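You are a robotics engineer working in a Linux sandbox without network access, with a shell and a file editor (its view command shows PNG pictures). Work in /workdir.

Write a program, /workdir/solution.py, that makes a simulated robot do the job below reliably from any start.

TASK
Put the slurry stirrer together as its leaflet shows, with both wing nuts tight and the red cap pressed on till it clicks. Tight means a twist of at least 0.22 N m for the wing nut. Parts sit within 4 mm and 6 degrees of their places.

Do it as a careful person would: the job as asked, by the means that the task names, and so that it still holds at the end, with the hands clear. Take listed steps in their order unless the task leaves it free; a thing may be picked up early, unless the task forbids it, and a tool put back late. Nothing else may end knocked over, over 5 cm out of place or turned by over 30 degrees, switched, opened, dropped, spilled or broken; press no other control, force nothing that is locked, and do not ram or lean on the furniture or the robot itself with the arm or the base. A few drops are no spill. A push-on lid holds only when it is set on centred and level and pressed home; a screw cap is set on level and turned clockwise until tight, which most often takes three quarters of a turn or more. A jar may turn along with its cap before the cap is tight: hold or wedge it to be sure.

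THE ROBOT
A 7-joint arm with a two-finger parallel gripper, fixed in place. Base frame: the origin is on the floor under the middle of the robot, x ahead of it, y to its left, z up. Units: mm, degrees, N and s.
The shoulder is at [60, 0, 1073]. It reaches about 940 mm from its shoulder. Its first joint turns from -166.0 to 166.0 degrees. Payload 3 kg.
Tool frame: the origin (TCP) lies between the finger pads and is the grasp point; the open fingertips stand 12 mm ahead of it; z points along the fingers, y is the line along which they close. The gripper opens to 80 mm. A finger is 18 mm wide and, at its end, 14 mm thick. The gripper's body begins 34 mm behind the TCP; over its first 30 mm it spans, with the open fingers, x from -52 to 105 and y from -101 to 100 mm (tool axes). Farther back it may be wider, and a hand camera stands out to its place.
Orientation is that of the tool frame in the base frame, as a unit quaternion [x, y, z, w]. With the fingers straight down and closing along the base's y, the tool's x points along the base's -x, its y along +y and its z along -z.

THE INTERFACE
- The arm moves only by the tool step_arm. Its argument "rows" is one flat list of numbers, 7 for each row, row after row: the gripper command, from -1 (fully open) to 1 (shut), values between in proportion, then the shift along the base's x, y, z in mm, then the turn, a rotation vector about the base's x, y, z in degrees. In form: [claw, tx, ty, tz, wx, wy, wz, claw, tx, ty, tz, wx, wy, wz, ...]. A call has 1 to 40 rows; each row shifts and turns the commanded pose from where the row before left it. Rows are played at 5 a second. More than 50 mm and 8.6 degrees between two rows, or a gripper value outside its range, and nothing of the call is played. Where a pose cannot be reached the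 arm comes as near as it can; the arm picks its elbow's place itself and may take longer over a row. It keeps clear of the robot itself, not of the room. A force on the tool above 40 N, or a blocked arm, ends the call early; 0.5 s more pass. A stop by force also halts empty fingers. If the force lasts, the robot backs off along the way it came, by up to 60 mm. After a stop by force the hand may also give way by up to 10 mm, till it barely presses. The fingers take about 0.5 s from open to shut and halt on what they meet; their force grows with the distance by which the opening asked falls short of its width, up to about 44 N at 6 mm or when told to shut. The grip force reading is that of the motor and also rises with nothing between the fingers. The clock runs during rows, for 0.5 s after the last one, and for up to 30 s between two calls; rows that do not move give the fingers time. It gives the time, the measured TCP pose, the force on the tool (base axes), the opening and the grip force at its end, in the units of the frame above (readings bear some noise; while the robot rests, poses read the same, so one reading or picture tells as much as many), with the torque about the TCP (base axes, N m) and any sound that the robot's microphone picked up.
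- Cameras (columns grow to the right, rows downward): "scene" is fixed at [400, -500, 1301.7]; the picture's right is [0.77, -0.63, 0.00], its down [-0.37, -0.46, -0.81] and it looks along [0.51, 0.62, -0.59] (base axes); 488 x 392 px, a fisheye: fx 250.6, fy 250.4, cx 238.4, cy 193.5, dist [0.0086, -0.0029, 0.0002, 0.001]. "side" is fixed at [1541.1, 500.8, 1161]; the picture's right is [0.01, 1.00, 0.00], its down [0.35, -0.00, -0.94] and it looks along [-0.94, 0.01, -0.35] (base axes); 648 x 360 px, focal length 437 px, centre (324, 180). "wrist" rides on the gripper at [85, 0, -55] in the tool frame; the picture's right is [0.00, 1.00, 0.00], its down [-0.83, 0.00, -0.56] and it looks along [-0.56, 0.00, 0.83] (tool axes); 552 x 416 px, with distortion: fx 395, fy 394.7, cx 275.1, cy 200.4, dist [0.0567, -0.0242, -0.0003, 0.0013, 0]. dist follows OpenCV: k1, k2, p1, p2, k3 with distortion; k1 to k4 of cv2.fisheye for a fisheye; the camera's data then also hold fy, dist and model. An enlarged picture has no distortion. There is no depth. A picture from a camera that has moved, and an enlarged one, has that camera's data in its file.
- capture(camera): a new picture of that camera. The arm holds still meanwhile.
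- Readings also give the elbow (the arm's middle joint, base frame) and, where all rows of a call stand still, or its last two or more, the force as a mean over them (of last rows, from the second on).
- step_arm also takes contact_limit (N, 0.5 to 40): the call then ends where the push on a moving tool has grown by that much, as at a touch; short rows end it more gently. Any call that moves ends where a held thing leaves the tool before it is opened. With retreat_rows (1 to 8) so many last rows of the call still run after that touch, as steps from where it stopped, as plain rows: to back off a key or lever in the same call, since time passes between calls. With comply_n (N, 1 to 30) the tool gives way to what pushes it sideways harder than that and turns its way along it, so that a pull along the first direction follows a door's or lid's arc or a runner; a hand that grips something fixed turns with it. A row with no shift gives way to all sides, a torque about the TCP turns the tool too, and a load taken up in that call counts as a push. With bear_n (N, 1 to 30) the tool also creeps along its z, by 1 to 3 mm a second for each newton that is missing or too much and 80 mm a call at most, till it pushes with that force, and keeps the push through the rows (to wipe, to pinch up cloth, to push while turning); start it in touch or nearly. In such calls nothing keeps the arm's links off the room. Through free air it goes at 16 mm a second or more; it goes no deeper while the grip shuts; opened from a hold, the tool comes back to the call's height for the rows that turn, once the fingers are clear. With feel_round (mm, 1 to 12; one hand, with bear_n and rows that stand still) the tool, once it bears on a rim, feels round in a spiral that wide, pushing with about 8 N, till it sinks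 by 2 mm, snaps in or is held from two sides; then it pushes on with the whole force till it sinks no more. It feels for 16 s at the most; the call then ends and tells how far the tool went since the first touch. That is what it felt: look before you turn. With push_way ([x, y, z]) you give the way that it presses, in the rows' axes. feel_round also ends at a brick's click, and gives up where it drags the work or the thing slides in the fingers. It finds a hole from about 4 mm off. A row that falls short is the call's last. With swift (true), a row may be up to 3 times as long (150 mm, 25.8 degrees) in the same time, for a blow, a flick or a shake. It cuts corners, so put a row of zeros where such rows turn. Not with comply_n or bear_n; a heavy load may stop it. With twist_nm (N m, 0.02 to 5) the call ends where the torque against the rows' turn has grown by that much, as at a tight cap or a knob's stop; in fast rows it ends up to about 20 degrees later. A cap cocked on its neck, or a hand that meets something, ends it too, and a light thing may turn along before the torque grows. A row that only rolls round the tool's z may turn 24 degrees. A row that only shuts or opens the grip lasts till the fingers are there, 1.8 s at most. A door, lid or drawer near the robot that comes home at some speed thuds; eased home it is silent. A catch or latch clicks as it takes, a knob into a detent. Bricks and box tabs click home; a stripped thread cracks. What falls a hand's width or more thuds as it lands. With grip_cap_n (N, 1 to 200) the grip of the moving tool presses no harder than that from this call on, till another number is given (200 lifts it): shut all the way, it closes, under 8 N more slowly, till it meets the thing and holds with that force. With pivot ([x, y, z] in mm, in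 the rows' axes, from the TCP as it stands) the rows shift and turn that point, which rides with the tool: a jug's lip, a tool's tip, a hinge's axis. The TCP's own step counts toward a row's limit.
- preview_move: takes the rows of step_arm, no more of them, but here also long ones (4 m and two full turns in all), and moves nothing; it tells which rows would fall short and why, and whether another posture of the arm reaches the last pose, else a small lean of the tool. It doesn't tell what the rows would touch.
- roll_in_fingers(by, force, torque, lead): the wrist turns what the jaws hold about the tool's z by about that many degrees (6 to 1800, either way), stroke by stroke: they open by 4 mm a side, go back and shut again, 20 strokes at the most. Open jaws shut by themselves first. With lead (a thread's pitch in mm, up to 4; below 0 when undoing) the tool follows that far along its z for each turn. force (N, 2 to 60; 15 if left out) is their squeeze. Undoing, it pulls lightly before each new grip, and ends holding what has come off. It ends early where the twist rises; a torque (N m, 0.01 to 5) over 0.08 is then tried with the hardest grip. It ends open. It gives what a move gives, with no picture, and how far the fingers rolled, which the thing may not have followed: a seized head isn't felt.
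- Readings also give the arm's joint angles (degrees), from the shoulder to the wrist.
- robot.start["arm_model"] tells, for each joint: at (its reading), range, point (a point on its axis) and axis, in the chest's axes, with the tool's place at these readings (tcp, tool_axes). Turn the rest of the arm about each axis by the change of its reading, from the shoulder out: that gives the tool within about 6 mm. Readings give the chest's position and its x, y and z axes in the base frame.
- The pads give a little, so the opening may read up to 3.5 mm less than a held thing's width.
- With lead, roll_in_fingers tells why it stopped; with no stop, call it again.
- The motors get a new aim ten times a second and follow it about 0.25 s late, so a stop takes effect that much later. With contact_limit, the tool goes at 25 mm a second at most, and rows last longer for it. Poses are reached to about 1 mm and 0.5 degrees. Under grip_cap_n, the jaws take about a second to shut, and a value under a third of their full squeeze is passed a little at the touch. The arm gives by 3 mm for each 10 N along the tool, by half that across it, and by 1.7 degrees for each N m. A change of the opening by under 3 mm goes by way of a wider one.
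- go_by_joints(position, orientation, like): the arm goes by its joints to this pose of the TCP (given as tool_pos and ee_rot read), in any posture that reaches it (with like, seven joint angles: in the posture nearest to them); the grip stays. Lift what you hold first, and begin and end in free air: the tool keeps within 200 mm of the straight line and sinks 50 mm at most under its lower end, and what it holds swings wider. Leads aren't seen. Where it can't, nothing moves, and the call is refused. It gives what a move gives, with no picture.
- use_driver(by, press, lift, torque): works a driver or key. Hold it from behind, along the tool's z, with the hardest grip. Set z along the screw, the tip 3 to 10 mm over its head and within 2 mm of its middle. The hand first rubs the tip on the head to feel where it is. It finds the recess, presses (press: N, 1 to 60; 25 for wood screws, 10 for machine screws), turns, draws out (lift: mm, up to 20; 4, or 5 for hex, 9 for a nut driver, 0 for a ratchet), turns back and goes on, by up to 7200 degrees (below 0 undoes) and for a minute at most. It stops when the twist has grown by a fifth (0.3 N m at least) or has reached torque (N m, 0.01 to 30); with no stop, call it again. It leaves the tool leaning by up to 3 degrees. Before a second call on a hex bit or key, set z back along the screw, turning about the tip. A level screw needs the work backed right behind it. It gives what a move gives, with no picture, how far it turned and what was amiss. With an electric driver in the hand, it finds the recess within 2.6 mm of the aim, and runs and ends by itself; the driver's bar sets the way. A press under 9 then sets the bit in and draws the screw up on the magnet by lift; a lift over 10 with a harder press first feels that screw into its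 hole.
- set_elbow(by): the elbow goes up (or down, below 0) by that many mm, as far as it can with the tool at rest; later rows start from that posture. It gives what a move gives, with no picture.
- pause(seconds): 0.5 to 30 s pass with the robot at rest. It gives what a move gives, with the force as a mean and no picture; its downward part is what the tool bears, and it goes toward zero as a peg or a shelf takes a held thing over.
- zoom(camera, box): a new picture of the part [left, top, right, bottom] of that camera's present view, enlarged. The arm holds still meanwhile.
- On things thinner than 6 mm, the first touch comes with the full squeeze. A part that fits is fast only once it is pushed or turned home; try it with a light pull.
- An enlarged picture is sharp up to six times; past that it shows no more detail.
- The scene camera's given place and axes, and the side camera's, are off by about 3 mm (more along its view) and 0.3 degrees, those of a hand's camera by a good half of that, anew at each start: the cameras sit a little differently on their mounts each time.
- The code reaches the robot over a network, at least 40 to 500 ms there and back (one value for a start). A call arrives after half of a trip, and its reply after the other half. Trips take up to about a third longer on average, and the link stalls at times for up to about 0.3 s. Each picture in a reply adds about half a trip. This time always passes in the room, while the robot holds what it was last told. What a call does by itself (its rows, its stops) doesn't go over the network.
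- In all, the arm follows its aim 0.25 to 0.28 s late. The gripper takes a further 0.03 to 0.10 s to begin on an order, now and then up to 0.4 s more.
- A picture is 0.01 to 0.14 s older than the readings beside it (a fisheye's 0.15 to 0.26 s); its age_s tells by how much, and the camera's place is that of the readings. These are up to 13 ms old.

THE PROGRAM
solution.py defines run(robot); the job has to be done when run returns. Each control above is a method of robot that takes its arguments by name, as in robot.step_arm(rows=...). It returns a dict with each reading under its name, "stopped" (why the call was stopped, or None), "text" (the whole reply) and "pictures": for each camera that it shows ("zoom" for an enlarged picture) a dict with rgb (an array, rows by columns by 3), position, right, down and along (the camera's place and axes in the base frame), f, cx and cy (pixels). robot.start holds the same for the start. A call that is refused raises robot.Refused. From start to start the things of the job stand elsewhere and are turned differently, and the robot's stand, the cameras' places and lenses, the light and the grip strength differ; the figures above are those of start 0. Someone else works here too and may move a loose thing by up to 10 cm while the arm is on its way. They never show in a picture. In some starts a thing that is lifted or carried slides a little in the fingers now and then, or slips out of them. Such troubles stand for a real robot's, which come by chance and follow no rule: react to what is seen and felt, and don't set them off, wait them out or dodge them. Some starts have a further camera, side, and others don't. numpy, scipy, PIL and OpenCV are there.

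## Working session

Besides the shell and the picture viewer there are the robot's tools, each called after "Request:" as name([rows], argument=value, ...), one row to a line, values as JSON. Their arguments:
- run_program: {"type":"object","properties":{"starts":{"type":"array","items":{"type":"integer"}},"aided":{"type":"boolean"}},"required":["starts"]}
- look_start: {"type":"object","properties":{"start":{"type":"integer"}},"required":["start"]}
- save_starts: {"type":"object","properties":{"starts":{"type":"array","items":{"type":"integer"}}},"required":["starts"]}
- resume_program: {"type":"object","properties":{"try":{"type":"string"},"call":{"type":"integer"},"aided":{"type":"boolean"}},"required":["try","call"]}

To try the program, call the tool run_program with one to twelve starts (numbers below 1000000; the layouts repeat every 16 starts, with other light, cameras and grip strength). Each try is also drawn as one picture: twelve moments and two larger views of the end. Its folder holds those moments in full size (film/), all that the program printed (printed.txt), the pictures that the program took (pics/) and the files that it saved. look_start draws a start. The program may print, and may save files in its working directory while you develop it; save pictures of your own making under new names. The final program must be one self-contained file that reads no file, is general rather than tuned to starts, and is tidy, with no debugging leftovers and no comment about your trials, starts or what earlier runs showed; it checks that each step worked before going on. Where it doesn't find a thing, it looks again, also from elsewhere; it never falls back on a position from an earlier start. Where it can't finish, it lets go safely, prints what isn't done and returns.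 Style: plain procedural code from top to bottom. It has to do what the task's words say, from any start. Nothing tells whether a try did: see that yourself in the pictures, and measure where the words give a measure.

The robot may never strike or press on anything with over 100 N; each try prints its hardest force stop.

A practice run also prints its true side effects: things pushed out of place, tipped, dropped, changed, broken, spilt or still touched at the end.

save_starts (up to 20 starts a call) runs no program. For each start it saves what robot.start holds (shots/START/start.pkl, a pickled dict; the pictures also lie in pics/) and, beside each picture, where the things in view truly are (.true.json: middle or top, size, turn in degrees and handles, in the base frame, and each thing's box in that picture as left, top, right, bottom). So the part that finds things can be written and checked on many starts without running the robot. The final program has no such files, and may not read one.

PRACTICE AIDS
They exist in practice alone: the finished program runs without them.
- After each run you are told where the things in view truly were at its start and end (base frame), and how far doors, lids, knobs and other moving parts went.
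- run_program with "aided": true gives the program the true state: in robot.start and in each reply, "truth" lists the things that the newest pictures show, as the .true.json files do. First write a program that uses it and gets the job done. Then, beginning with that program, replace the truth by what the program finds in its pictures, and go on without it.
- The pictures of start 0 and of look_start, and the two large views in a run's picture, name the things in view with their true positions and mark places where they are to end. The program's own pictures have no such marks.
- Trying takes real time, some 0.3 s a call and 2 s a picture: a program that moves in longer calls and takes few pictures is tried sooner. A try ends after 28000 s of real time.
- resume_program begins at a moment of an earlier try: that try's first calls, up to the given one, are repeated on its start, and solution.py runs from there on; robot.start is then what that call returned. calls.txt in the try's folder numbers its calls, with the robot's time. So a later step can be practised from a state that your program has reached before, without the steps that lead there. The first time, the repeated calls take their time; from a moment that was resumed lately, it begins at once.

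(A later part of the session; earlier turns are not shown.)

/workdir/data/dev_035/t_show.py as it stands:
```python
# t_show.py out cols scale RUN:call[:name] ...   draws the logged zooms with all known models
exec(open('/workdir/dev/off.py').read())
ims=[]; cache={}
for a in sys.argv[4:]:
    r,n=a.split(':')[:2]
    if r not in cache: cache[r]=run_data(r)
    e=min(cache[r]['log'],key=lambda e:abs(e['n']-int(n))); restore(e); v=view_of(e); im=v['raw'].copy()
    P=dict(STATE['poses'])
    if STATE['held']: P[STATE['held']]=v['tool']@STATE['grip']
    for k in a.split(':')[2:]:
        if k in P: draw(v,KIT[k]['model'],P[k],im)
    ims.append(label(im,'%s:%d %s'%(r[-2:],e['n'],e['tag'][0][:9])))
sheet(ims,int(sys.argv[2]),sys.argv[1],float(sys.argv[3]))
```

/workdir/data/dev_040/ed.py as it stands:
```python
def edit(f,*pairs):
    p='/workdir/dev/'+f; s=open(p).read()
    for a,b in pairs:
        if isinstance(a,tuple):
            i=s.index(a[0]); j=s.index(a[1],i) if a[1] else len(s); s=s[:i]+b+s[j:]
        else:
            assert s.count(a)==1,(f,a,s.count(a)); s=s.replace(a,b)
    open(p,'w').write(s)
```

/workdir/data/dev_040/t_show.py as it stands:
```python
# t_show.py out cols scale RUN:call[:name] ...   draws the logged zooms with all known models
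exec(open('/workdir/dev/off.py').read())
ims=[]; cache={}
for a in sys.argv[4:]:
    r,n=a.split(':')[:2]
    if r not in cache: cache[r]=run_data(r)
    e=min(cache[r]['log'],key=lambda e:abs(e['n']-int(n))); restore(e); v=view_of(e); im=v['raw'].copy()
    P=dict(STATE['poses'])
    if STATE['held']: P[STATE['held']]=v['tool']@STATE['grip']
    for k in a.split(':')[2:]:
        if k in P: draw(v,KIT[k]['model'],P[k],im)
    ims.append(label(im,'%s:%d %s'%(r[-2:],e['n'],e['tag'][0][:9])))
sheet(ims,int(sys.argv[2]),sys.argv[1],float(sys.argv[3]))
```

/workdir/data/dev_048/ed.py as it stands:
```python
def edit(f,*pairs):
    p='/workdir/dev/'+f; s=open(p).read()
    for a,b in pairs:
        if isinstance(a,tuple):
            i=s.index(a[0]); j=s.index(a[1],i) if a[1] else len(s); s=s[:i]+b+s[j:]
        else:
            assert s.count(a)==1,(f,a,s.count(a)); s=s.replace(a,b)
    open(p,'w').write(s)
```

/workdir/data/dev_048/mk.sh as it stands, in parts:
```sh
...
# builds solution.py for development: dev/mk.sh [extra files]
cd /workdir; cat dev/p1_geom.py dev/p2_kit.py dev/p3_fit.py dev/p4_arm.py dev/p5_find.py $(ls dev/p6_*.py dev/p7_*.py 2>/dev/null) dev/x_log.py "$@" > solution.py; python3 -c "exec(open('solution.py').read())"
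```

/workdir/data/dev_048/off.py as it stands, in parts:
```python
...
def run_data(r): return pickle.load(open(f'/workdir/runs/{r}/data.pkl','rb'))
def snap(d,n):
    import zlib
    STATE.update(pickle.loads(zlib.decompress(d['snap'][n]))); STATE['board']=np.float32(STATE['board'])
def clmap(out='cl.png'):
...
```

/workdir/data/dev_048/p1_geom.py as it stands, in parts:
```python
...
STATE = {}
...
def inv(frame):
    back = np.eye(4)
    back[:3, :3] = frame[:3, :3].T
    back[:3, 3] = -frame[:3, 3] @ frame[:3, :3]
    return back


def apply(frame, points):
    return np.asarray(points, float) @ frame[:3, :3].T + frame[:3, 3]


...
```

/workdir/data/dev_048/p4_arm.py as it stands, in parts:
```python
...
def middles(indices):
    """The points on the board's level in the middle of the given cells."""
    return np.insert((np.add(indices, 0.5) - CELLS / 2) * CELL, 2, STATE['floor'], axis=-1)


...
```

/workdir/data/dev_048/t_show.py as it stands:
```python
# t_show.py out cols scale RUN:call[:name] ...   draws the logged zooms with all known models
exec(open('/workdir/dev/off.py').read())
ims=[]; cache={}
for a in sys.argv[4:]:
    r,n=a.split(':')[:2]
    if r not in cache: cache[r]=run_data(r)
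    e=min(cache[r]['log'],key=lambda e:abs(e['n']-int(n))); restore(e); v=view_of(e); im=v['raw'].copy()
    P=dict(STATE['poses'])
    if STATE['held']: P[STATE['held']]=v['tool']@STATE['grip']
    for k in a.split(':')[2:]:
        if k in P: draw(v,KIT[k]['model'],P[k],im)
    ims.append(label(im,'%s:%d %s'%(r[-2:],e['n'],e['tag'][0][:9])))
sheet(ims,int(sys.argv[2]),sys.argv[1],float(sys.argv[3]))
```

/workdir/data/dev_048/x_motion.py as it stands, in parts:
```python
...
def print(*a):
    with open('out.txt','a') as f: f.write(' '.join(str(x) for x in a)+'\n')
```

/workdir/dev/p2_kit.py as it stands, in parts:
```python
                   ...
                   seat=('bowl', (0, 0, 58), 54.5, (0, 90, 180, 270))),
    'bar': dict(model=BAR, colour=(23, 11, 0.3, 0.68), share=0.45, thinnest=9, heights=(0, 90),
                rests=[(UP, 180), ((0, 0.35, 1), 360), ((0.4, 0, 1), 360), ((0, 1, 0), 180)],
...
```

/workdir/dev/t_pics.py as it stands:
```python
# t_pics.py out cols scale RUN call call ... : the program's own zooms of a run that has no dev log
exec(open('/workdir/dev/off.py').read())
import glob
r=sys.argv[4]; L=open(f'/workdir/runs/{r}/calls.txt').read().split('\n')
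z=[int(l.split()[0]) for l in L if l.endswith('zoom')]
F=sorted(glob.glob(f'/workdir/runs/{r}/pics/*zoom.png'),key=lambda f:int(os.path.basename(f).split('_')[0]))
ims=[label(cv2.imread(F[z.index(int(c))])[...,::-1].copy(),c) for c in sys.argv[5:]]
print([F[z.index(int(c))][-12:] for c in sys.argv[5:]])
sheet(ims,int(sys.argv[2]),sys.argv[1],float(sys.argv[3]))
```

```bash
cd /workdir && cat > dev/t_j.py <<'E'
exec(open('/workdir/dev/off.py').read())
d=run_data(sys.argv[1]); S=d['state']['poses']['stand']
for n,t,p,j,el,w,h in d['joints']:
    if int(sys.argv[2])<=n<=int(sys.argv[3]): print(n,t,apply(inv(S),p).round(),w,h)
B=apply(inv(S),middles(np.argwhere(d['state']['board']>0)) if STATE.update(floor=S[2,3]) is None else 0); print('board',B.min(0),B.max(0))
E
python3 dev/t_j.py 052_start1004 204 213; python3 dev/t_j.py 052_start1020 140 165; grep -h "bar lifted" runs/052*/out.txt runs/046*/out.txt | cut -c1-80; python3 dev/t_show.py a.png 3 0.8 052_start1004:203:bar 052_start1004:209:bar 052_start1004:222
```

```text
204 381.7 [  44. -219.   70.] 51.8 None
205 385.2 [  44. -219.   15.] 51.8 None
206 386.8 [  44. -219.   15.] 40.1 None
207 387.7 [  44. -219.   15.] 39.3 None
208 388.9 [  44. -219.   45.] 39.3 bar
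210 392.2 [  44. -219.   75.] 39.3 bar
211 394.4 [  40. -111.  181.] 0.0 bar
212 395.5 [  41. -114.  181.] 13.8 None
213 396.8 [  42. -113.  242.] 13.8 None
board [-312.38 -218.7    -0.08] [312.96 117.45   0.09]
140 270.4 [ -0.   3. 170.] 26.3 None
141 274.6 [-46. -83. 279.] 26.3 None
142 275.9 [-46. -83. 279.] 80.1 None
145 279.8 [ 51. -80. 280.] 80.1 None
149 283.1 [ 51. -80. 281.] 52.0 None
150 286.2 [  47. -219.  280.] 52.0 None
151 295.0 [  46. -220.  121.] 52.0 None
152 297.9 [  46. -219.   76.] 52.0 None
154 299.3 [  45. -219.   72.] 52.0 None
155 302.9 [  45. -219.   18.] 52.0 None
156 304.6 [  45. -219.   18.] 39.3 None
157 305.5 [  45. -219.   19.] 38.3 None
158 306.9 [  47. -217.   47.] 38.3 bar
160 309.4 [  45. -218.   79.] 38.3 bar
161 312.2 [ 41. -48. 183.] 38.3 bar
164 314.2 [ 39.   1. 167.] 38.3 bar
165 316.1 [ 38.   0. 148.] 38.3 bar
board [-311.37 -222.4    -0.05] [316.92 121.46   0.09]
 208  389 bar lifted 39.30 33.20 to [  43. -218.   45.]
 158  335 bar lifted 37.70 24.70 to [  61. -174.   45.]
 261  525 bar lifted 37.90 23.20 to [  85. -211.   42.]
 156  273 bar lifted 38.00 25.40 to [ -92. -154.   46.]
 211  408 bar lifted 37.50 20.60 to [-167. -172.   48.]
 159  342 bar lifted 37.90 36.60 to [ -90. -153.   46.]
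 155  285 bar lifted 37.80 24.80 to [  89. -202.   45.]
 158  307 bar lifted 38.30 36.40 to [  43. -218.   47.]
 157  281 bar lifted 37.60 35.00 to [  61. -173.   44.]
 177  317 bar lifted 37.80 25.60 to [ -89. -154.   45.]
 160  300 bar lifted 37.40 38.10 to [ -89. -155.   45.]
 199  420 bar lifted 37.60 42.10 to [  87. -201.   44.]
 157  264 bar lifted 37.50 42.10 to [ -90. -153.   45.]
 163  273 bar lifted 37.60 34.00 to [ -91. -153.   47.]
 147  278 bar lifted 37.70 40.50 to [ -92. -152.   46.]
 155  305 bar lifted 37.80 32.40 to [ -91. -154.   43.]
 202  355 bar lifted 37.60 38.10 to [ -92. -153.   50.]
 154  284 bar lifted 37.90 20.90 to [ -88. -154.   47.]
 154  297 bar lifted 37.90 24.50 to [  56. -198.   45.]
 198  333 bar lifted 37.80 21.90 to [  90. -202.   43.]
 209  381 bar lifted 37.60 24.60 to [   4. -237.   39.]
 160  317 bar lifted 37.40 44.00 to [  61. -174.   46.]
 159  282 bar lifted 27.70 0.10 to [  83. -211.   46.]
 209  370 bar lifted 37.60 23.00 to [  86. -214.   46.]
 170  312 bar lifted 37.70 28.00 to [  92. -148.   44.]
```

View /workdir/v/a.png

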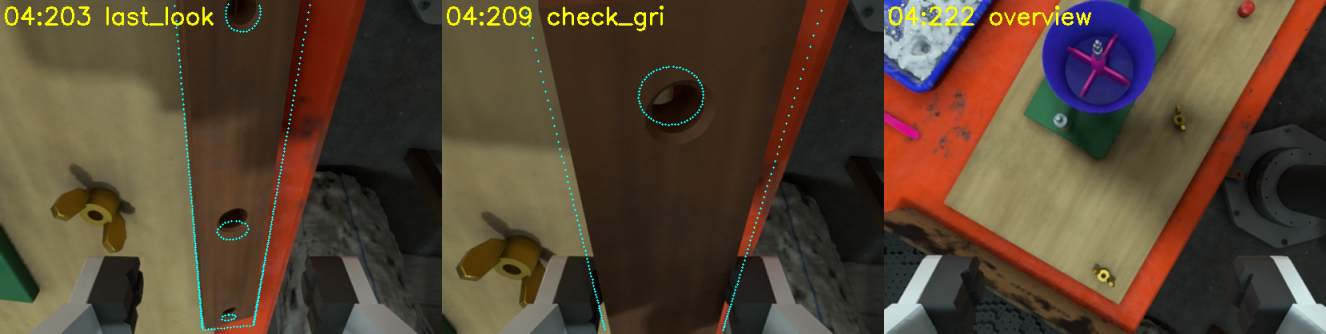

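```bash
cd /workdir && python3 - <<'E'
exec(open('dev/ed.py').read())
edit('p2_kit.py',("share=0.45, thinnest=9, heights=(0, 90),","share=0.45, thinnest=9, heights=(0, 90), entry=0,"))
E
grep " lifted " runs/052*/out.txt runs/050*/out.txt runs/046*/out.txt | grep -v "bowl\|paddle\|bar" | sed 's/runs.0//; s/_start/:/; s/.out.txt//' | tr -d '[]' | awk '{z=$NF+0; n++; if (z>85) print} END {print n}'; python3 - <<'E'
exec(open('/workdir/dev/off.py').read())
d=run_data('050_start315'); snap(d,439); clmap()
E
```

```text
52:1007: 519  998 crank lifted 17.50 22.80 to -225.  -49.  141.
52:1020: 204  384 first nut lifted 41.30 37.10 to -220.  -39.  109.
52:1022: 434  719 crank lifted 17.30 36.30 to  222. -115.  111.
52:1022: 516  874 cap lifted 21.00 34.90 to 226.  21. 211.
50:315: 418  790 crank lifted 17.50 21.90 to  205. -125.   95.
50:315: 450  858 cap lifted 20.90 22.00 to 224. -39. 226.
46:209: 314  562 first nut lifted 38.50 32.40 to -221.   30.  107.
46:219: 464  752 crank lifted 17.80 21.70 to  210. -124.   99.
46:219: 496  805 crank lifted 21.30 21.40 to -227.   23.  188.
46:220: 255  451 first nut lifted 41.30 24.30 to -221.  -37.  111.
46:222: 465  890 cap lifted 20.80 43.40 to 226.  21. 226.
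108
```

View /workdir/v/cl.png

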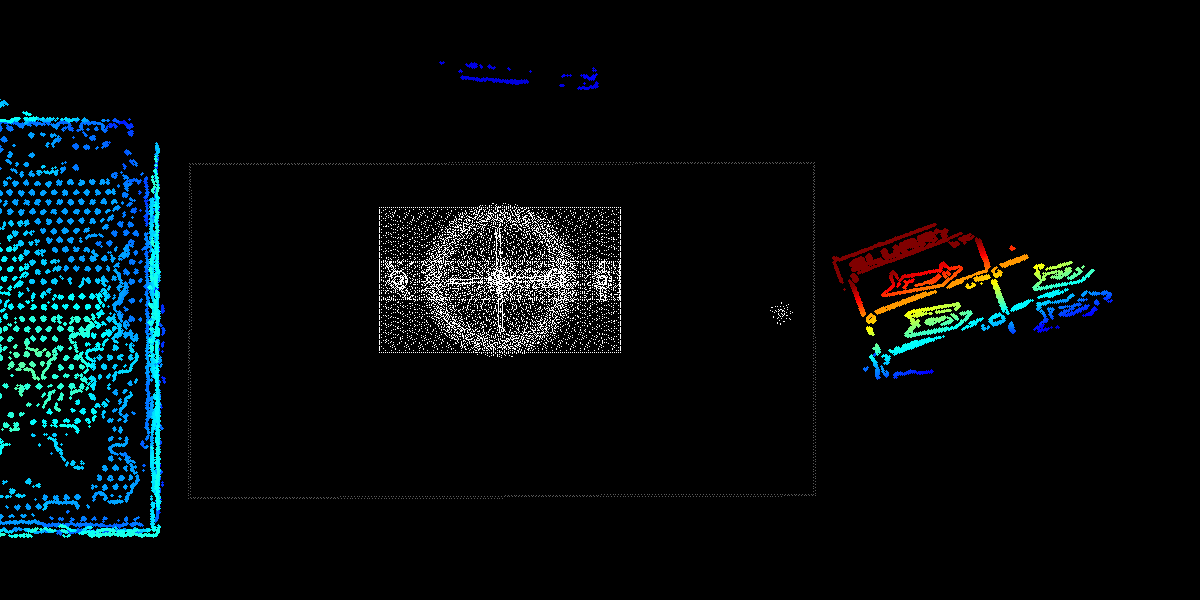

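```bash
cd /workdir && awk '$1>=290 && $1<=400' runs/052_start1011/out.txt | grep -v "   >\|stroke" | cut -c1-200
```

```text
 301  560 first nut score 0.63 colour True tilt 13
 301  560 find first nut [410.39 -92.52 769.2 ] 5 0.63
 302  560 first nut hold 42 [-0. -0. 22.] cost 29.05 doubt 0 pick [-13.  -5.  43.] place [ -7.  -2. 105.] at [-102.   -0.  118.] tilt 0
 307  586 first nut before the grasp [-0.01 -0.07  0.81  0.28  0.07  0.28] score 0.63
 309  591 first nut reached, off by [-0.46 -0.82  0.46 -0.16 -0.05 -0.12] [-0.4, -0.1, -0.4]
 310  593 first nut grasp width 41.70 of 42 force 12.20 [-0.4, 0.0, -0.1]
 312  597 first nut lifted 41.30 20.70 to [-224.  -28.   74.]
 313  597 first nut in hand [-0.07 -0.91 -0.2   0.74  0.43  0.26] score 0.61
 316  603 first nut in hand [-0.03 -0.02  0.05  0.11  0.11  0.15] score 0.60
 322  610 first nut insert [0. 0.] short 0.07 off [-0.59  0.44  0.07 -0.14 -0.04  0.25] [0.8, -0.1, -0.2]
 324  612 thread push [-3.1, 2.8, 5.3]
 325  618 thread turned [-6.1, 2.5, 5.4] [0.01, -0.03, 0.0]
 327  620 thread pull -0.54
 329  623 The first nut: it does not go on.
 339  634 stand [ 0.31 -0.36  0.01  0.   -0.   -0.06] score 0.69
 339  634     bowl [-0.06  0.05 -0.    0.01  0.06 -0.03] score 0.61
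 339  634     paddle [-0.07  0.06  0.14 -0.06 -0.05 -0.05] score 0.62
 339  634     bar [ 0.03  0.04 -0.11 -0.03  0.06 -0.05] score 0.80
 339  634 first nut inspected at [-101.83   -0.43  117.67] tilt 0.14 yaw 150.01 score 0.61
 343  645 first nut before the grasp [ 0.19 -0.67  0.13 -0.25  0.15  0.11] score 0.68
 345  650 first nut reached, off by [-0.83  0.95 -0.73 -0.29  0.12 -0.31] [0.7, 0.6, 0.5]
```

```bash
cd /workdir && python3 dev/mkfinal.py && cp solution.py data/final_053.py && rm -rf data/dev_053 && cp -r dev data/dev_053 && diff data/final_048.py solution.py
```

```text
/workdir/solution.py 1576 lines
186c186
<     'bar': dict(model=BAR, colour=(23, 11, 0.3, 0.68), share=0.45, thinnest=9, heights=(0, 90),
---
>     'bar': dict(model=BAR, colour=(23, 11, 0.3, 0.68), share=0.45, thinnest=9, heights=(0, 90), entry=0,
204c204
<     'cap': dict(model=CAP, colour=(0, 8, 0.42, 1), share=0.4, thinnest=5, rests=[(UP, 1), (-UP, 1), ((0, 1, 0), 360)],
---
>     'cap': dict(model=CAP, colour=(0, 8, 0.42, 1), share=0.6, thinnest=5, rests=[(UP, 1), (-UP, 1), ((0, 1, 0), 360)],
718c718
<         place, rest = shift(*spot[:2], STATE['floor'] + height - 3), laid(model, up)
---
>         place, rest = shift(*spot + (height - 13) * UP), laid(model, up)
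759c759,760
<     A small part that isn't seen in one of its usual rests is then looked for lying any way up.
---
>     A spot is 10 mm over what the part may lie on. A small part that isn't seen in one of its usual rests is then
>     looked for lying any way up.
905c906
<         find(name, apply(stand, [[x, y, PLATE_TOP] for x in (-100, 100) for y in (-50, 50)]), 0.45)
---
>         find(name, apply(stand, [[x, y, PLATE_TOP + 10] for x in (-100, 100) for y in (-50, 50)]), 0.45)
935a937,944
> def blindness(name, grip):
>     """What speaks against a grip because the crank's knob, or the fingers round it, would hide its hub."""
>     if name != 'crank':
>         return 0
>     top = HUB['points'][HUB['points'][:, 2] > 15][::4]
>     return 35 * hidden(top, (inv(grip) @ MOUNT)[:3, 3], KNOB).mean() ** 2 + max(0, -grip[0, 3] - 10)
> 
> 
960c969,970
<                     found.append((total + rise + 40 * again, inv(tool) @ pose, width))
---
>                     grip = inv(tool) @ pose
>                     found.append((total + rise + 40 * again + blindness(name, grip), grip, width))
1470,1472c1480,1483
< def put_on(name):
<     """Does the next thing that a part needs; tells whether it is then in its place, and fast if it has to be."""
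<     if name not in STATE['poses']:
---
> def look_for(name):
>     """Finds a missing part: one that goes on over the bar may be perched there askew; else it is somewhere about."""
>     over_seat = seat_of(name) @ shift(*KIT[name]['model']['points'].mean(0)[:2])
>     if name in ORDER[:3] or not find(name, [np.r_[over_seat[:2, 3], STATE['floor'] + BAR_TOP + 15]], 0.45):
1475a1487,1492
> 
> 
> def put_on(name):
>     """Does the next thing that a part needs; tells whether it is then in its place, and fast if it has to be."""
>     if name not in STATE['poses']:
>         look_for(name)
1487c1504,1505
<         find(name, [apply(STATE['poses'].pop(name), KIT[name]['model']['points']).mean(0)])
---
>         middle = apply(STATE['poses'].pop(name), KIT[name]['model']['points']).mean(0)
>         find(name, [np.r_[middle[:2], STATE['floor'] + 10]])
```

Request:
run_program(starts=[404,405,406,407,408,409,410,411,412,413,414,415])

```text
start 404: the program ran to its end; ended at 1347 s after 733 calls; force stops 0; side effects: none; picture: runs/053_start404/film.png
truly, at the start (base frame, mm): small stirrer bowl middle [330.0, 707.0, 795.0], turned -45.0 degrees; stirrer paddle middle [735.0, 486.0, 818.0], turned -46.0 degrees; bridge bar middle [377.0, 441.0, 766.0], turned -43.0 degrees; crank middle [487.0, 209.0, 778.0], turned 173.0 degrees; wing nut middle [138.0, 590.0, 772.0], turned 139.0 degrees; wing nut middle [421.0, 315.0, 772.0], turned 103.0 degrees; shaft cap middle [345.0, 387.0, 768.0], turned 91.0 degrees; plywood work board middle [448.0, 511.0, 754.0], turned -45.0 degrees; stirrer stand middle [483.0, 547.0, 819.0], turned -45.0 degrees
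truly, at the end (base frame, mm): small stirrer bowl middle [483.0, 548.0, 807.0], turned 68.0 degrees; stirrer paddle middle [483.0, 548.0, 836.0], turned -135.0 degrees; bridge bar middle [483.0, 547.0, 863.0], turned -45.0 degrees; crank middle [502.0, 529.0, 895.0], turned -46.0 degrees; wing nut middle [555.0, 475.0, 883.0], turned 48.0 degrees; wing nut middle [411.0, 619.0, 883.0], turned 77.0 degrees; shaft cap middle [483.0, 548.0, 898.0], turned -165.0 degrees; stirrer stand middle [483.0, 547.0, 819.0], turned -45.0 degrees; plywood work board middle [448.0, 511.0, 754.0], turned -45.0 degrees
The first nut: it does not sit in the fingers as it should.
The first nut: it slipped out of the fingers.
The first nut: there is no room to take hold of it.
The first nut: there is no room to take hold of it.
The first nut: there is no room to take hold of it.
The first nut: there is no room to take hold of it.
The second nut: it slipped out of the fingers.
The second nut: it turned as the fingers closed.
The stirrer is put together.

start 405: the program ran to its end; ended at 1059 s after 529 calls; force stops 0; side effects: none; picture: runs/053_start405/film.png
truly, at the start (base frame, mm): small stirrer bowl middle [294.0, 813.0, 795.0], turned -45.0 degrees; stirrer paddle middle [600.0, 518.0, 820.0], turned 113.0 degrees; bridge bar middle [342.0, 547.0, 766.0], turned -43.0 degrees; crank middle [540.0, 435.0, 782.0], turned 139.0 degrees; wing nut middle [116.0, 714.0, 772.0], turned 35.0 degrees; wing nut middle [182.0, 777.0, 772.0], turned 144.0 degrees; shaft cap middle [288.0, 524.0, 768.0], turned 162.0 degrees
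truly, at the end (base frame, mm): small stirrer bowl middle [449.0, 652.0, 807.0], turned -33.0 degrees; stirrer paddle middle [450.0, 653.0, 836.0], turned 43.0 degrees; bridge bar middle [448.0, 651.0, 863.0], turned -45.0 degrees; crank middle [468.0, 632.0, 895.0], turned -48.0 degrees; wing nut middle [375.0, 724.0, 883.0], turned -102.0 degrees; wing nut middle [520.0, 580.0, 883.0], turned 152.0 degrees; shaft cap middle [450.0, 653.0, 898.0], turned -137.0 degrees; stirrer stand middle [447.0, 652.0, 819.0], turned -45.0 degrees; plywood work board middle [412.0, 617.0, 754.0], turned -45.0 degrees
The first nut: it slipped out of the fingers.
The stirrer is put together.

start 406: the program ran to its end; ended at 1119 s after 629 calls; force stops 0; side effects: none; picture: runs/053_start406/film.png
truly, at the start (base frame, mm): small stirrer bowl middle [179.0, 805.0, 795.0], turned -130.0 degrees; stirrer paddle middle [524.0, 462.0, 820.0], turned 42.0 degrees; bridge bar middle [235.0, 511.0, 766.0], turned -43.0 degrees; crank middle [453.0, 357.0, 782.0], turned -147.0 degrees; wing nut middle [83.0, 574.0, 772.0], turned -143.0 degrees; wing nut middle [203.0, 456.0, 772.0], turned 126.0 degrees; shaft cap middle [168.0, 510.0, 768.0], turned 137.0 degrees; plywood work board middle [306.0, 582.0, 754.0], turned -45.0 degrees
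truly, at the end (base frame, mm): small stirrer bowl middle [344.0, 619.0, 807.0], turned -128.0 degrees; stirrer paddle middle [344.0, 619.0, 836.0], turned -46.0 degrees; bridge bar middle [343.0, 620.0, 863.0], turned -45.0 degrees; crank middle [363.0, 599.0, 895.0], turned -46.0 degrees; wing nut middle [272.0, 692.0, 883.0], turned 74.0 degrees; wing nut middle [415.0, 547.0, 883.0], turned -53.0 degrees; shaft cap middle [344.0, 619.0, 898.0], turned -74.0 degrees; stirrer stand middle [343.0, 620.0, 819.0], turned -46.0 degrees; plywood work board middle [307.0, 584.0, 754.0], turned -45.0 degrees
The first nut: it slipped out of the fingers.
The first nut: there is no room to take hold of it.
The first nut: it turned as the fingers closed.
The first nut: there is no room to take hold of it.
The stirrer is put together.

start 407: the program ran to its end; ended at 925 s after 491 calls; force stops 0; side effects: none; picture: runs/053_start407/film.png
truly, at the start (base frame, mm): small stirrer bowl middle [330.0, 636.0, 795.0], turned -45.0 degrees; stirrer paddle middle [683.0, 402.0, 820.0], turned -134.0 degrees; bridge bar middle [377.0, 370.0, 766.0], turned -43.0 degrees; crank middle [625.0, 308.0, 782.0], turned 73.0 degrees; wing nut middle [213.0, 421.0, 763.0], turned 165.0 degrees; wing nut middle [159.0, 467.0, 763.0], turned -165.0 degrees; shaft cap middle [348.0, 283.0, 759.0], turned 175.0 degrees; plywood work board middle [448.0, 441.0, 754.0], turned -45.0 degrees; stirrer stand middle [483.0, 476.0, 819.0], turned -45.0 degrees
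truly, at the end (base frame, mm): small stirrer bowl middle [483.0, 479.0, 807.0], turned -45.0 degrees; stirrer paddle middle [483.0, 478.0, 836.0], turned 134.0 degrees; bridge bar middle [482.0, 478.0, 863.0], turned -45.0 degrees; crank middle [502.0, 458.0, 895.0], turned -46.0 degrees; wing nut middle [410.0, 549.0, 883.0], turned -118.0 degrees; wing nut middle [554.0, 405.0, 883.0], turned -132.0 degrees; shaft cap middle [483.0, 478.0, 898.0], turned -145.0 degrees; stirrer stand middle [482.0, 477.0, 819.0], turned -45.0 degrees; plywood work board middle [447.0, 441.0, 754.0], turned -45.0 degrees
The stirrer is put together.

start 408: the program ran to its end; ended at 1135 s after 531 calls; force stops 0; side effects: none; picture: runs/053_start408/film.png
truly, at the start (base frame, mm): small stirrer bowl middle [583.0, 617.0, 795.0], turned -90.0 degrees; stirrer paddle middle [626.0, 180.0, 820.0], turned -26.0 degrees; bridge bar middle [412.0, 424.0, 766.0], turned 70.0 degrees; crank middle [455.0, 257.0, 782.0], turned -132.0 degrees; wing nut middle [397.0, 697.0, 772.0], turned -94.0 degrees; wing nut middle [408.0, 652.0, 772.0], turned 4.0 degrees; shaft cap middle [505.0, 168.0, 768.0], turned -97.0 degrees; stirrer leaflet middle [619.0, -176.0, 883.0], turned -72.0 degrees; stirrer stand middle [578.0, 395.0, 819.0], turned -90.0 degrees; plywood work board middle [528.0, 395.0, 754.0], turned -90.0 degrees
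truly, at the end (base frame, mm): small stirrer bowl middle [578.0, 393.0, 807.0], turned -75.0 degrees; stirrer paddle middle [578.0, 393.0, 836.0], turned -90.0 degrees; bridge bar middle [578.0, 394.0, 863.0], turned 90.0 degrees; crank middle [578.0, 365.0, 895.0], turned -90.0 degrees; wing nut middle [577.0, 292.0, 883.0], turned 119.0 degrees; wing nut middle [578.0, 496.0, 883.0], turned 129.0 degrees; shaft cap middle [578.0, 393.0, 898.0], turned -80.0 degrees; stirrer stand middle [578.0, 394.0, 819.0], turned -90.0 degrees; plywood work board middle [528.0, 395.0, 754.0], turned -90.0 degrees
The first nut: it is no longer where it was.
The stirrer is put together.

start 409: the program ran to its end; ended at 1062 s after 584 calls; force stops 0; side effects: none; picture: runs/053_start409/film.png
truly, at the start (base frame, mm): small stirrer bowl middle [400.0, 707.0, 795.0], turned -45.0 degrees; stirrer paddle middle [723.0, 412.0, 820.0], turned -25.0 degrees; bridge bar middle [390.0, 428.0, 766.0], turned 152.0 degrees; crank middle [533.0, 318.0, 782.0], turned 169.0 degrees; wing nut middle [229.0, 641.0, 772.0], turned 23.0 degrees; wing nut middle [180.0, 589.0, 759.0], turned -73.0 degrees; shaft cap middle [635.0, 228.0, 768.0], turned 123.0 degrees; plywood work board middle [518.0, 511.0, 754.0], turned -45.0 degrees; stirrer stand middle [554.0, 547.0, 819.0], turned -45.0 degrees
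truly, at the end (base frame, mm): small stirrer bowl middle [553.0, 546.0, 807.0], turned -37.0 degrees; stirrer paddle middle [553.0, 546.0, 836.0], turned -48.0 degrees; bridge bar middle [552.0, 547.0, 863.0], turned 135.0 degrees; crank middle [572.0, 527.0, 895.0], turned -45.0 degrees; wing nut middle [481.0, 618.0, 883.0], turned -134.0 degrees; wing nut middle [625.0, 474.0, 883.0], turned 45.0 degrees; shaft cap middle [553.0, 546.0, 898.0], turned -90.0 degrees; stirrer stand middle [553.0, 546.0, 819.0], turned -45.0 degrees; plywood work board middle [518.0, 511.0, 754.0], turned -45.0 degrees
The second nut: it is no longer where it was.
The stirrer is put together.

start 410: the program ran to its end; ended at 1063 s after 604 calls; force stops 0; side effects: none; picture: runs/053_start410/film.png
truly, at the start (base frame, mm): small stirrer bowl middle [365.0, 742.0, 795.0], turned -45.0 degrees; stirrer paddle middle [693.0, 468.0, 820.0], turned -137.0 degrees; bridge bar middle [412.0, 476.0, 766.0], turned -43.0 degrees; crank middle [434.0, 320.0, 773.0], turned -29.0 degrees; wing nut middle [319.0, 616.0, 772.0], turned 42.0 degrees; wing nut middle [217.0, 534.0, 759.0], turned -25.0 degrees; shaft cap middle [363.0, 390.0, 759.0], turned 1.0 degrees
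truly, at the end (base frame, mm): small stirrer bowl middle [519.0, 583.0, 807.0], turned -38.0 degrees; stirrer paddle middle [518.0, 583.0, 836.0], turned 135.0 degrees; bridge bar middle [518.0, 583.0, 863.0], turned 135.0 degrees; crank middle [538.0, 564.0, 895.0], turned -46.0 degrees; wing nut middle [446.0, 654.0, 883.0], turned 56.0 degrees; wing nut middle [591.0, 510.0, 883.0], turned 49.0 degrees; shaft cap middle [518.0, 583.0, 898.0], turned 47.0 degrees; stirrer stand middle [518.0, 582.0, 819.0], turned -45.0 degrees; plywood work board middle [483.0, 547.0, 754.0], turned -45.0 degrees
The bowl: it slipped out of the fingers.
The first nut: it slipped out of the fingers.
The second nut: it slipped out of the fingers.
The stirrer is put together.

start 411: the program ran to its end; ended at 1022 s after 511 calls; force stops 0; side effects: none; picture: runs/053_start411/film.png
truly, at the start (base frame, mm): small stirrer bowl middle [330.0, 707.0, 795.0], turned -45.0 degrees; stirrer paddle middle [692.0, 471.0, 820.0], turned 137.0 degrees; bridge bar middle [386.0, 373.0, 766.0], turned -62.0 degrees; crank middle [584.0, 187.0, 780.0], turned 131.0 degrees; wing nut middle [293.0, 534.0, 772.0], turned 163.0 degrees; wing nut middle [170.0, 530.0, 763.0], turned 114.0 degrees; shaft cap middle [658.0, 325.0, 768.0], turned -20.0 degrees
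truly, at the end (base frame, mm): small stirrer bowl middle [480.0, 547.0, 807.0], turned 46.0 degrees; stirrer paddle middle [480.0, 547.0, 836.0], turned 46.0 degrees; bridge bar middle [481.0, 547.0, 863.0], turned -45.0 degrees; crank middle [499.0, 527.0, 895.0], turned -45.0 degrees; wing nut middle [410.0, 619.0, 883.0], turned 104.0 degrees; wing nut middle [554.0, 475.0, 883.0], turned 47.0 degrees; shaft cap middle [480.0, 547.0, 898.0], turned 149.0 degrees; stirrer stand middle [482.0, 547.0, 819.0], turned -45.0 degrees; plywood work board middle [447.0, 511.0, 754.0], turned -45.0 degrees
The stirrer is put together.

start 412: the program ran to its end; ended at 901 s after 529 calls; force stops 0; side effects: none; picture: runs/053_start412/film.png
truly, at the start (base frame, mm): small stirrer bowl middle [259.0, 778.0, 795.0], turned -45.0 degrees; stirrer paddle middle [582.0, 483.0, 820.0], turned -25.0 degrees; bridge bar middle [260.0, 460.0, 765.0], turned -43.0 degrees; crank middle [523.0, 356.0, 782.0], turned -143.0 degrees; wing nut middle [98.0, 695.0, 772.0], turned 38.0 degrees; wing nut middle [306.0, 515.0, 772.0], turned -2.0 degrees; shaft cap middle [381.0, 367.0, 768.0], turned 58.0 degrees
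truly, at the end (base frame, mm): small stirrer bowl middle [412.0, 617.0, 807.0], turned -37.0 degrees; stirrer paddle middle [412.0, 617.0, 836.0], turned 44.0 degrees; bridge bar middle [412.0, 617.0, 863.0], turned -45.0 degrees; crank middle [431.0, 597.0, 895.0], turned -46.0 degrees; wing nut middle [484.0, 544.0, 883.0], turned 60.0 degrees; wing nut middle [341.0, 689.0, 883.0], turned 75.0 degrees; shaft cap middle [412.0, 617.0, 898.0], turned -20.0 degrees; stirrer stand middle [412.0, 616.0, 819.0], turned -45.0 degrees; plywood work board middle [377.0, 582.0, 754.0], turned -45.0 degrees
The bar: it is no longer where it was.
The stirrer is put together.

start 413: the program ran to its end; ended at 1091 s after 633 calls; force stops 0; side effects: none; picture: runs/053_start413/film.png
truly, at the start (base frame, mm): small stirrer bowl middle [188.0, 636.0, 795.0], turned -45.0 degrees; stirrer paddle middle [598.0, 415.0, 817.0], turned -76.0 degrees; bridge bar middle [235.0, 370.0, 766.0], turned -43.0 degrees; crank middle [424.0, 260.0, 782.0], turned -55.0 degrees; wing nut middle [83.0, 386.0, 763.0], turned -32.0 degrees; wing nut middle [206.0, 261.0, 763.0], turned -42.0 degrees; shaft cap middle [404.0, 161.0, 768.0], turned -50.0 degrees; stirrer stand middle [342.0, 476.0, 819.0], turned -45.0 degrees; plywood work board middle [306.0, 441.0, 754.0], turned -45.0 degrees
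truly, at the end (base frame, mm): small stirrer bowl middle [342.0, 476.0, 807.0], turned -23.0 degrees; stirrer paddle middle [342.0, 476.0, 836.0], turned -46.0 degrees; bridge bar middle [342.0, 476.0, 863.0], turned -46.0 degrees; crank middle [361.0, 457.0, 895.0], turned -46.0 degrees; wing nut middle [271.0, 548.0, 883.0], turned -105.0 degrees; wing nut middle [414.0, 403.0, 883.0], turned -120.0 degrees; shaft cap middle [342.0, 476.0, 898.0], turned 103.0 degrees; stirrer stand middle [342.0, 476.0, 819.0], turned -45.0 degrees; plywood work board middle [306.0, 441.0, 754.0], turned -45.0 degrees
The bar: it slipped out of the fingers.
The first nut: it slipped out of the fingers.
The second nut: it is no longer where it was.
The stirrer is put together.

start 414: the program ran to its end; ended at 1196 s after 637 calls; force stops 0; side effects: none; picture: runs/053_start414/film.png
truly, at the start (base frame, mm): small stirrer bowl middle [336.0, 745.0, 795.0], turned -136.0 degrees; stirrer paddle middle [748.0, 466.0, 819.0], turned 52.0 degrees; bridge bar middle [365.0, 462.0, 766.0], turned -65.0 degrees; crank middle [586.0, 412.0, 782.0], turned -148.0 degrees; wing nut middle [209.0, 562.0, 772.0], turned -58.0 degrees; wing nut middle [262.0, 432.0, 763.0], turned -36.0 degrees; shaft cap middle [682.0, 356.0, 768.0], turned -126.0 degrees
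truly, at the end (base frame, mm): small stirrer bowl middle [485.0, 548.0, 807.0], turned -134.0 degrees; stirrer paddle middle [485.0, 548.0, 836.0], turned -44.0 degrees; bridge bar middle [485.0, 546.0, 863.0], turned -44.0 degrees; crank middle [505.0, 529.0, 895.0], turned -44.0 degrees; wing nut middle [412.0, 619.0, 883.0], turned 149.0 degrees; wing nut middle [558.0, 476.0, 883.0], turned 47.0 degrees; shaft cap middle [485.0, 548.0, 898.0], turned 31.0 degrees; stirrer stand middle [485.0, 547.0, 819.0], turned -44.0 degrees; plywood work board middle [448.0, 511.0, 754.0], turned -45.0 degrees
The paddle: it is no longer where it was.
The cap: the hand met something on its way down.
The stirrer is put together.

start 415: the program ran to its end; ended at 1010 s after 537 calls; force stops 0; side effects: none; picture: runs/053_start415/film.png
truly, at the start (base frame, mm): small stirrer bowl middle [325.0, 796.0, 795.0], turned -32.0 degrees; stirrer paddle middle [637.0, 501.0, 820.0], turned 42.0 degrees; bridge bar middle [376.0, 441.0, 766.0], turned -62.0 degrees; crank middle [438.0, 524.0, 782.0], turned -43.0 degrees; wing nut middle [111.0, 653.0, 763.0], turned 90.0 degrees; wing nut middle [247.0, 531.0, 765.0], turned -115.0 degrees; shaft cap middle [614.0, 353.0, 768.0], turned -134.0 degrees
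truly, at the end (base frame, mm): small stirrer bowl middle [481.0, 619.0, 807.0], turned -23.0 degrees; stirrer paddle middle [481.0, 619.0, 836.0], turned 45.0 degrees; bridge bar middle [482.0, 618.0, 863.0], turned -45.0 degrees; crank middle [500.0, 600.0, 895.0], turned -45.0 degrees; wing nut middle [554.0, 546.0, 883.0], turned 149.0 degrees; wing nut middle [410.0, 690.0, 883.0], turned -13.0 degrees; shaft cap middle [481.0, 619.0, 898.0], turned -11.0 degrees; stirrer stand middle [482.0, 618.0, 819.0], turned -45.0 degrees; plywood work board middle [447.0, 582.0, 754.0], turned -45.0 degrees
The paddle: it is no longer where it was.
The stirrer is put together.
```

```bash
cd /workdir; for r in 404 406; do awk 'NR>=150 && NR<=470' runs/053_start$r/calls.txt | awk '{c=($4=="zoom")?"Z":($4=="step_arm")?"m":"P"; if ($2-p>9 || c=="P") printf("\n[%s %s +%d]",$1,$2,$2-p); printf("%s",c); p=$2} END {print ""}'; done
```

```text
[150 264.9 +264]mmmmmZmmZZmmmmmmmmmmmmmmmmmmmmmmmmZZmZZ
[189 315.6 +1]PmmmmZmmmmZmmmmmZZmZZmZmZmmmZZmZZmZmZmmmZZmZZmZmZ
[238 435.5 +14]mZmmmZZmZZmZmZmmmZZmZZmZmZ
[264 506.9 +14]mZmZmZmZmZmZmZmZmZmZmZmZmZmZmZ
[294 548.4 +8]PmmmmZmmmmmZmmmmmmmZmZ
[316 600.1 +1]PmmmmZmmmmmZmmZZmmmmmmmmm
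[341 653.0 +1]PmmmmmZZmZZmmmZmmmmmmmmmmmmmmmmmmmmmmmmmmmmmmmmmmmmmmmmmmmmmmmmmmmmmmmmmmmmmmmmmmmmZZmZZ
[429 786.7 +1]PmmmmZmmmmmmmmmZZmZZmZmZ
[453 845.2 +12]mZmZmZmZmZmZmZmZmZ

[150 265.4 +265]ZmmmmmmZmmZZmmmmmmmmmmmmmmmmmmmmmmmmmZZmZZ
[192 321.6 +1]PmmmmZmmmmmmmmmZZmZZmZmZmmmZZmZZmZmZmZ
[230 424.0 +14]mZmZmZmZmZmZmZmZmZmZmZmZmZmZmZ
[260 469.3 +8]PmmmmZmmmmmmmmmmmZZmZZmZmZmmmZZmZZmZmZ
[298 574.4 +14]mZmZmZmZmZmZmZmZmZmZmZmZmZmZmZ
[328 618.0 +7]PmmmmZmmmmmZmmZZmmmmmmmmm
[353 669.4 +1]PmmmmmZZmZZmmmZmmmmmmmmmmmmmmmmmmmmmmmmmmmmmmmmmmmmmmmmmmmmmmmmmmmmmmmmmmmmmmmmmmmmmmmZZmZZ
[444 807.0 +1]PmmmmZmmmmZmmZZmmmmmmm
[466 854.7 +1]Pmmmm
```

```bash
cd /workdir && z() { awk -v a=$2 -v b=$3 '$4=="zoom" && $1>=a && $1<=b {printf("%s ",$1)}' runs/$1/calls.txt; }; z 053_start404 190 300; echo; z 053_start406 190 300; echo; python3 dev/t_pics.py a.png 6 0.42 053_start404 $(z 053_start404 190 267 | cut -d' ' -f1-24) > /dev/null; python3 dev/t_pics.py b.png 6 0.42 053_start406 $(z 053_start406 190 233) $(z 053_start406 262 299) >/dev/null
```

```text
194 199 205 206 208 209 211 213 217 218 220 221 223 225 229 230 232 233 235 237 239 243 244 246 247 249 251 255 256 258 259 261 263 265 267 269 271 273 275 277 279 281 283 285 287 289 291 293 299 
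190 191 197 207 208 210 211 213 215 219 220 222 223 225 227 229 231 233 235 237 239 241 243 245 247 249 251 253 255 257 259 265 277 278 280 281 283 285 289 290 292 293 295 297 299 
```

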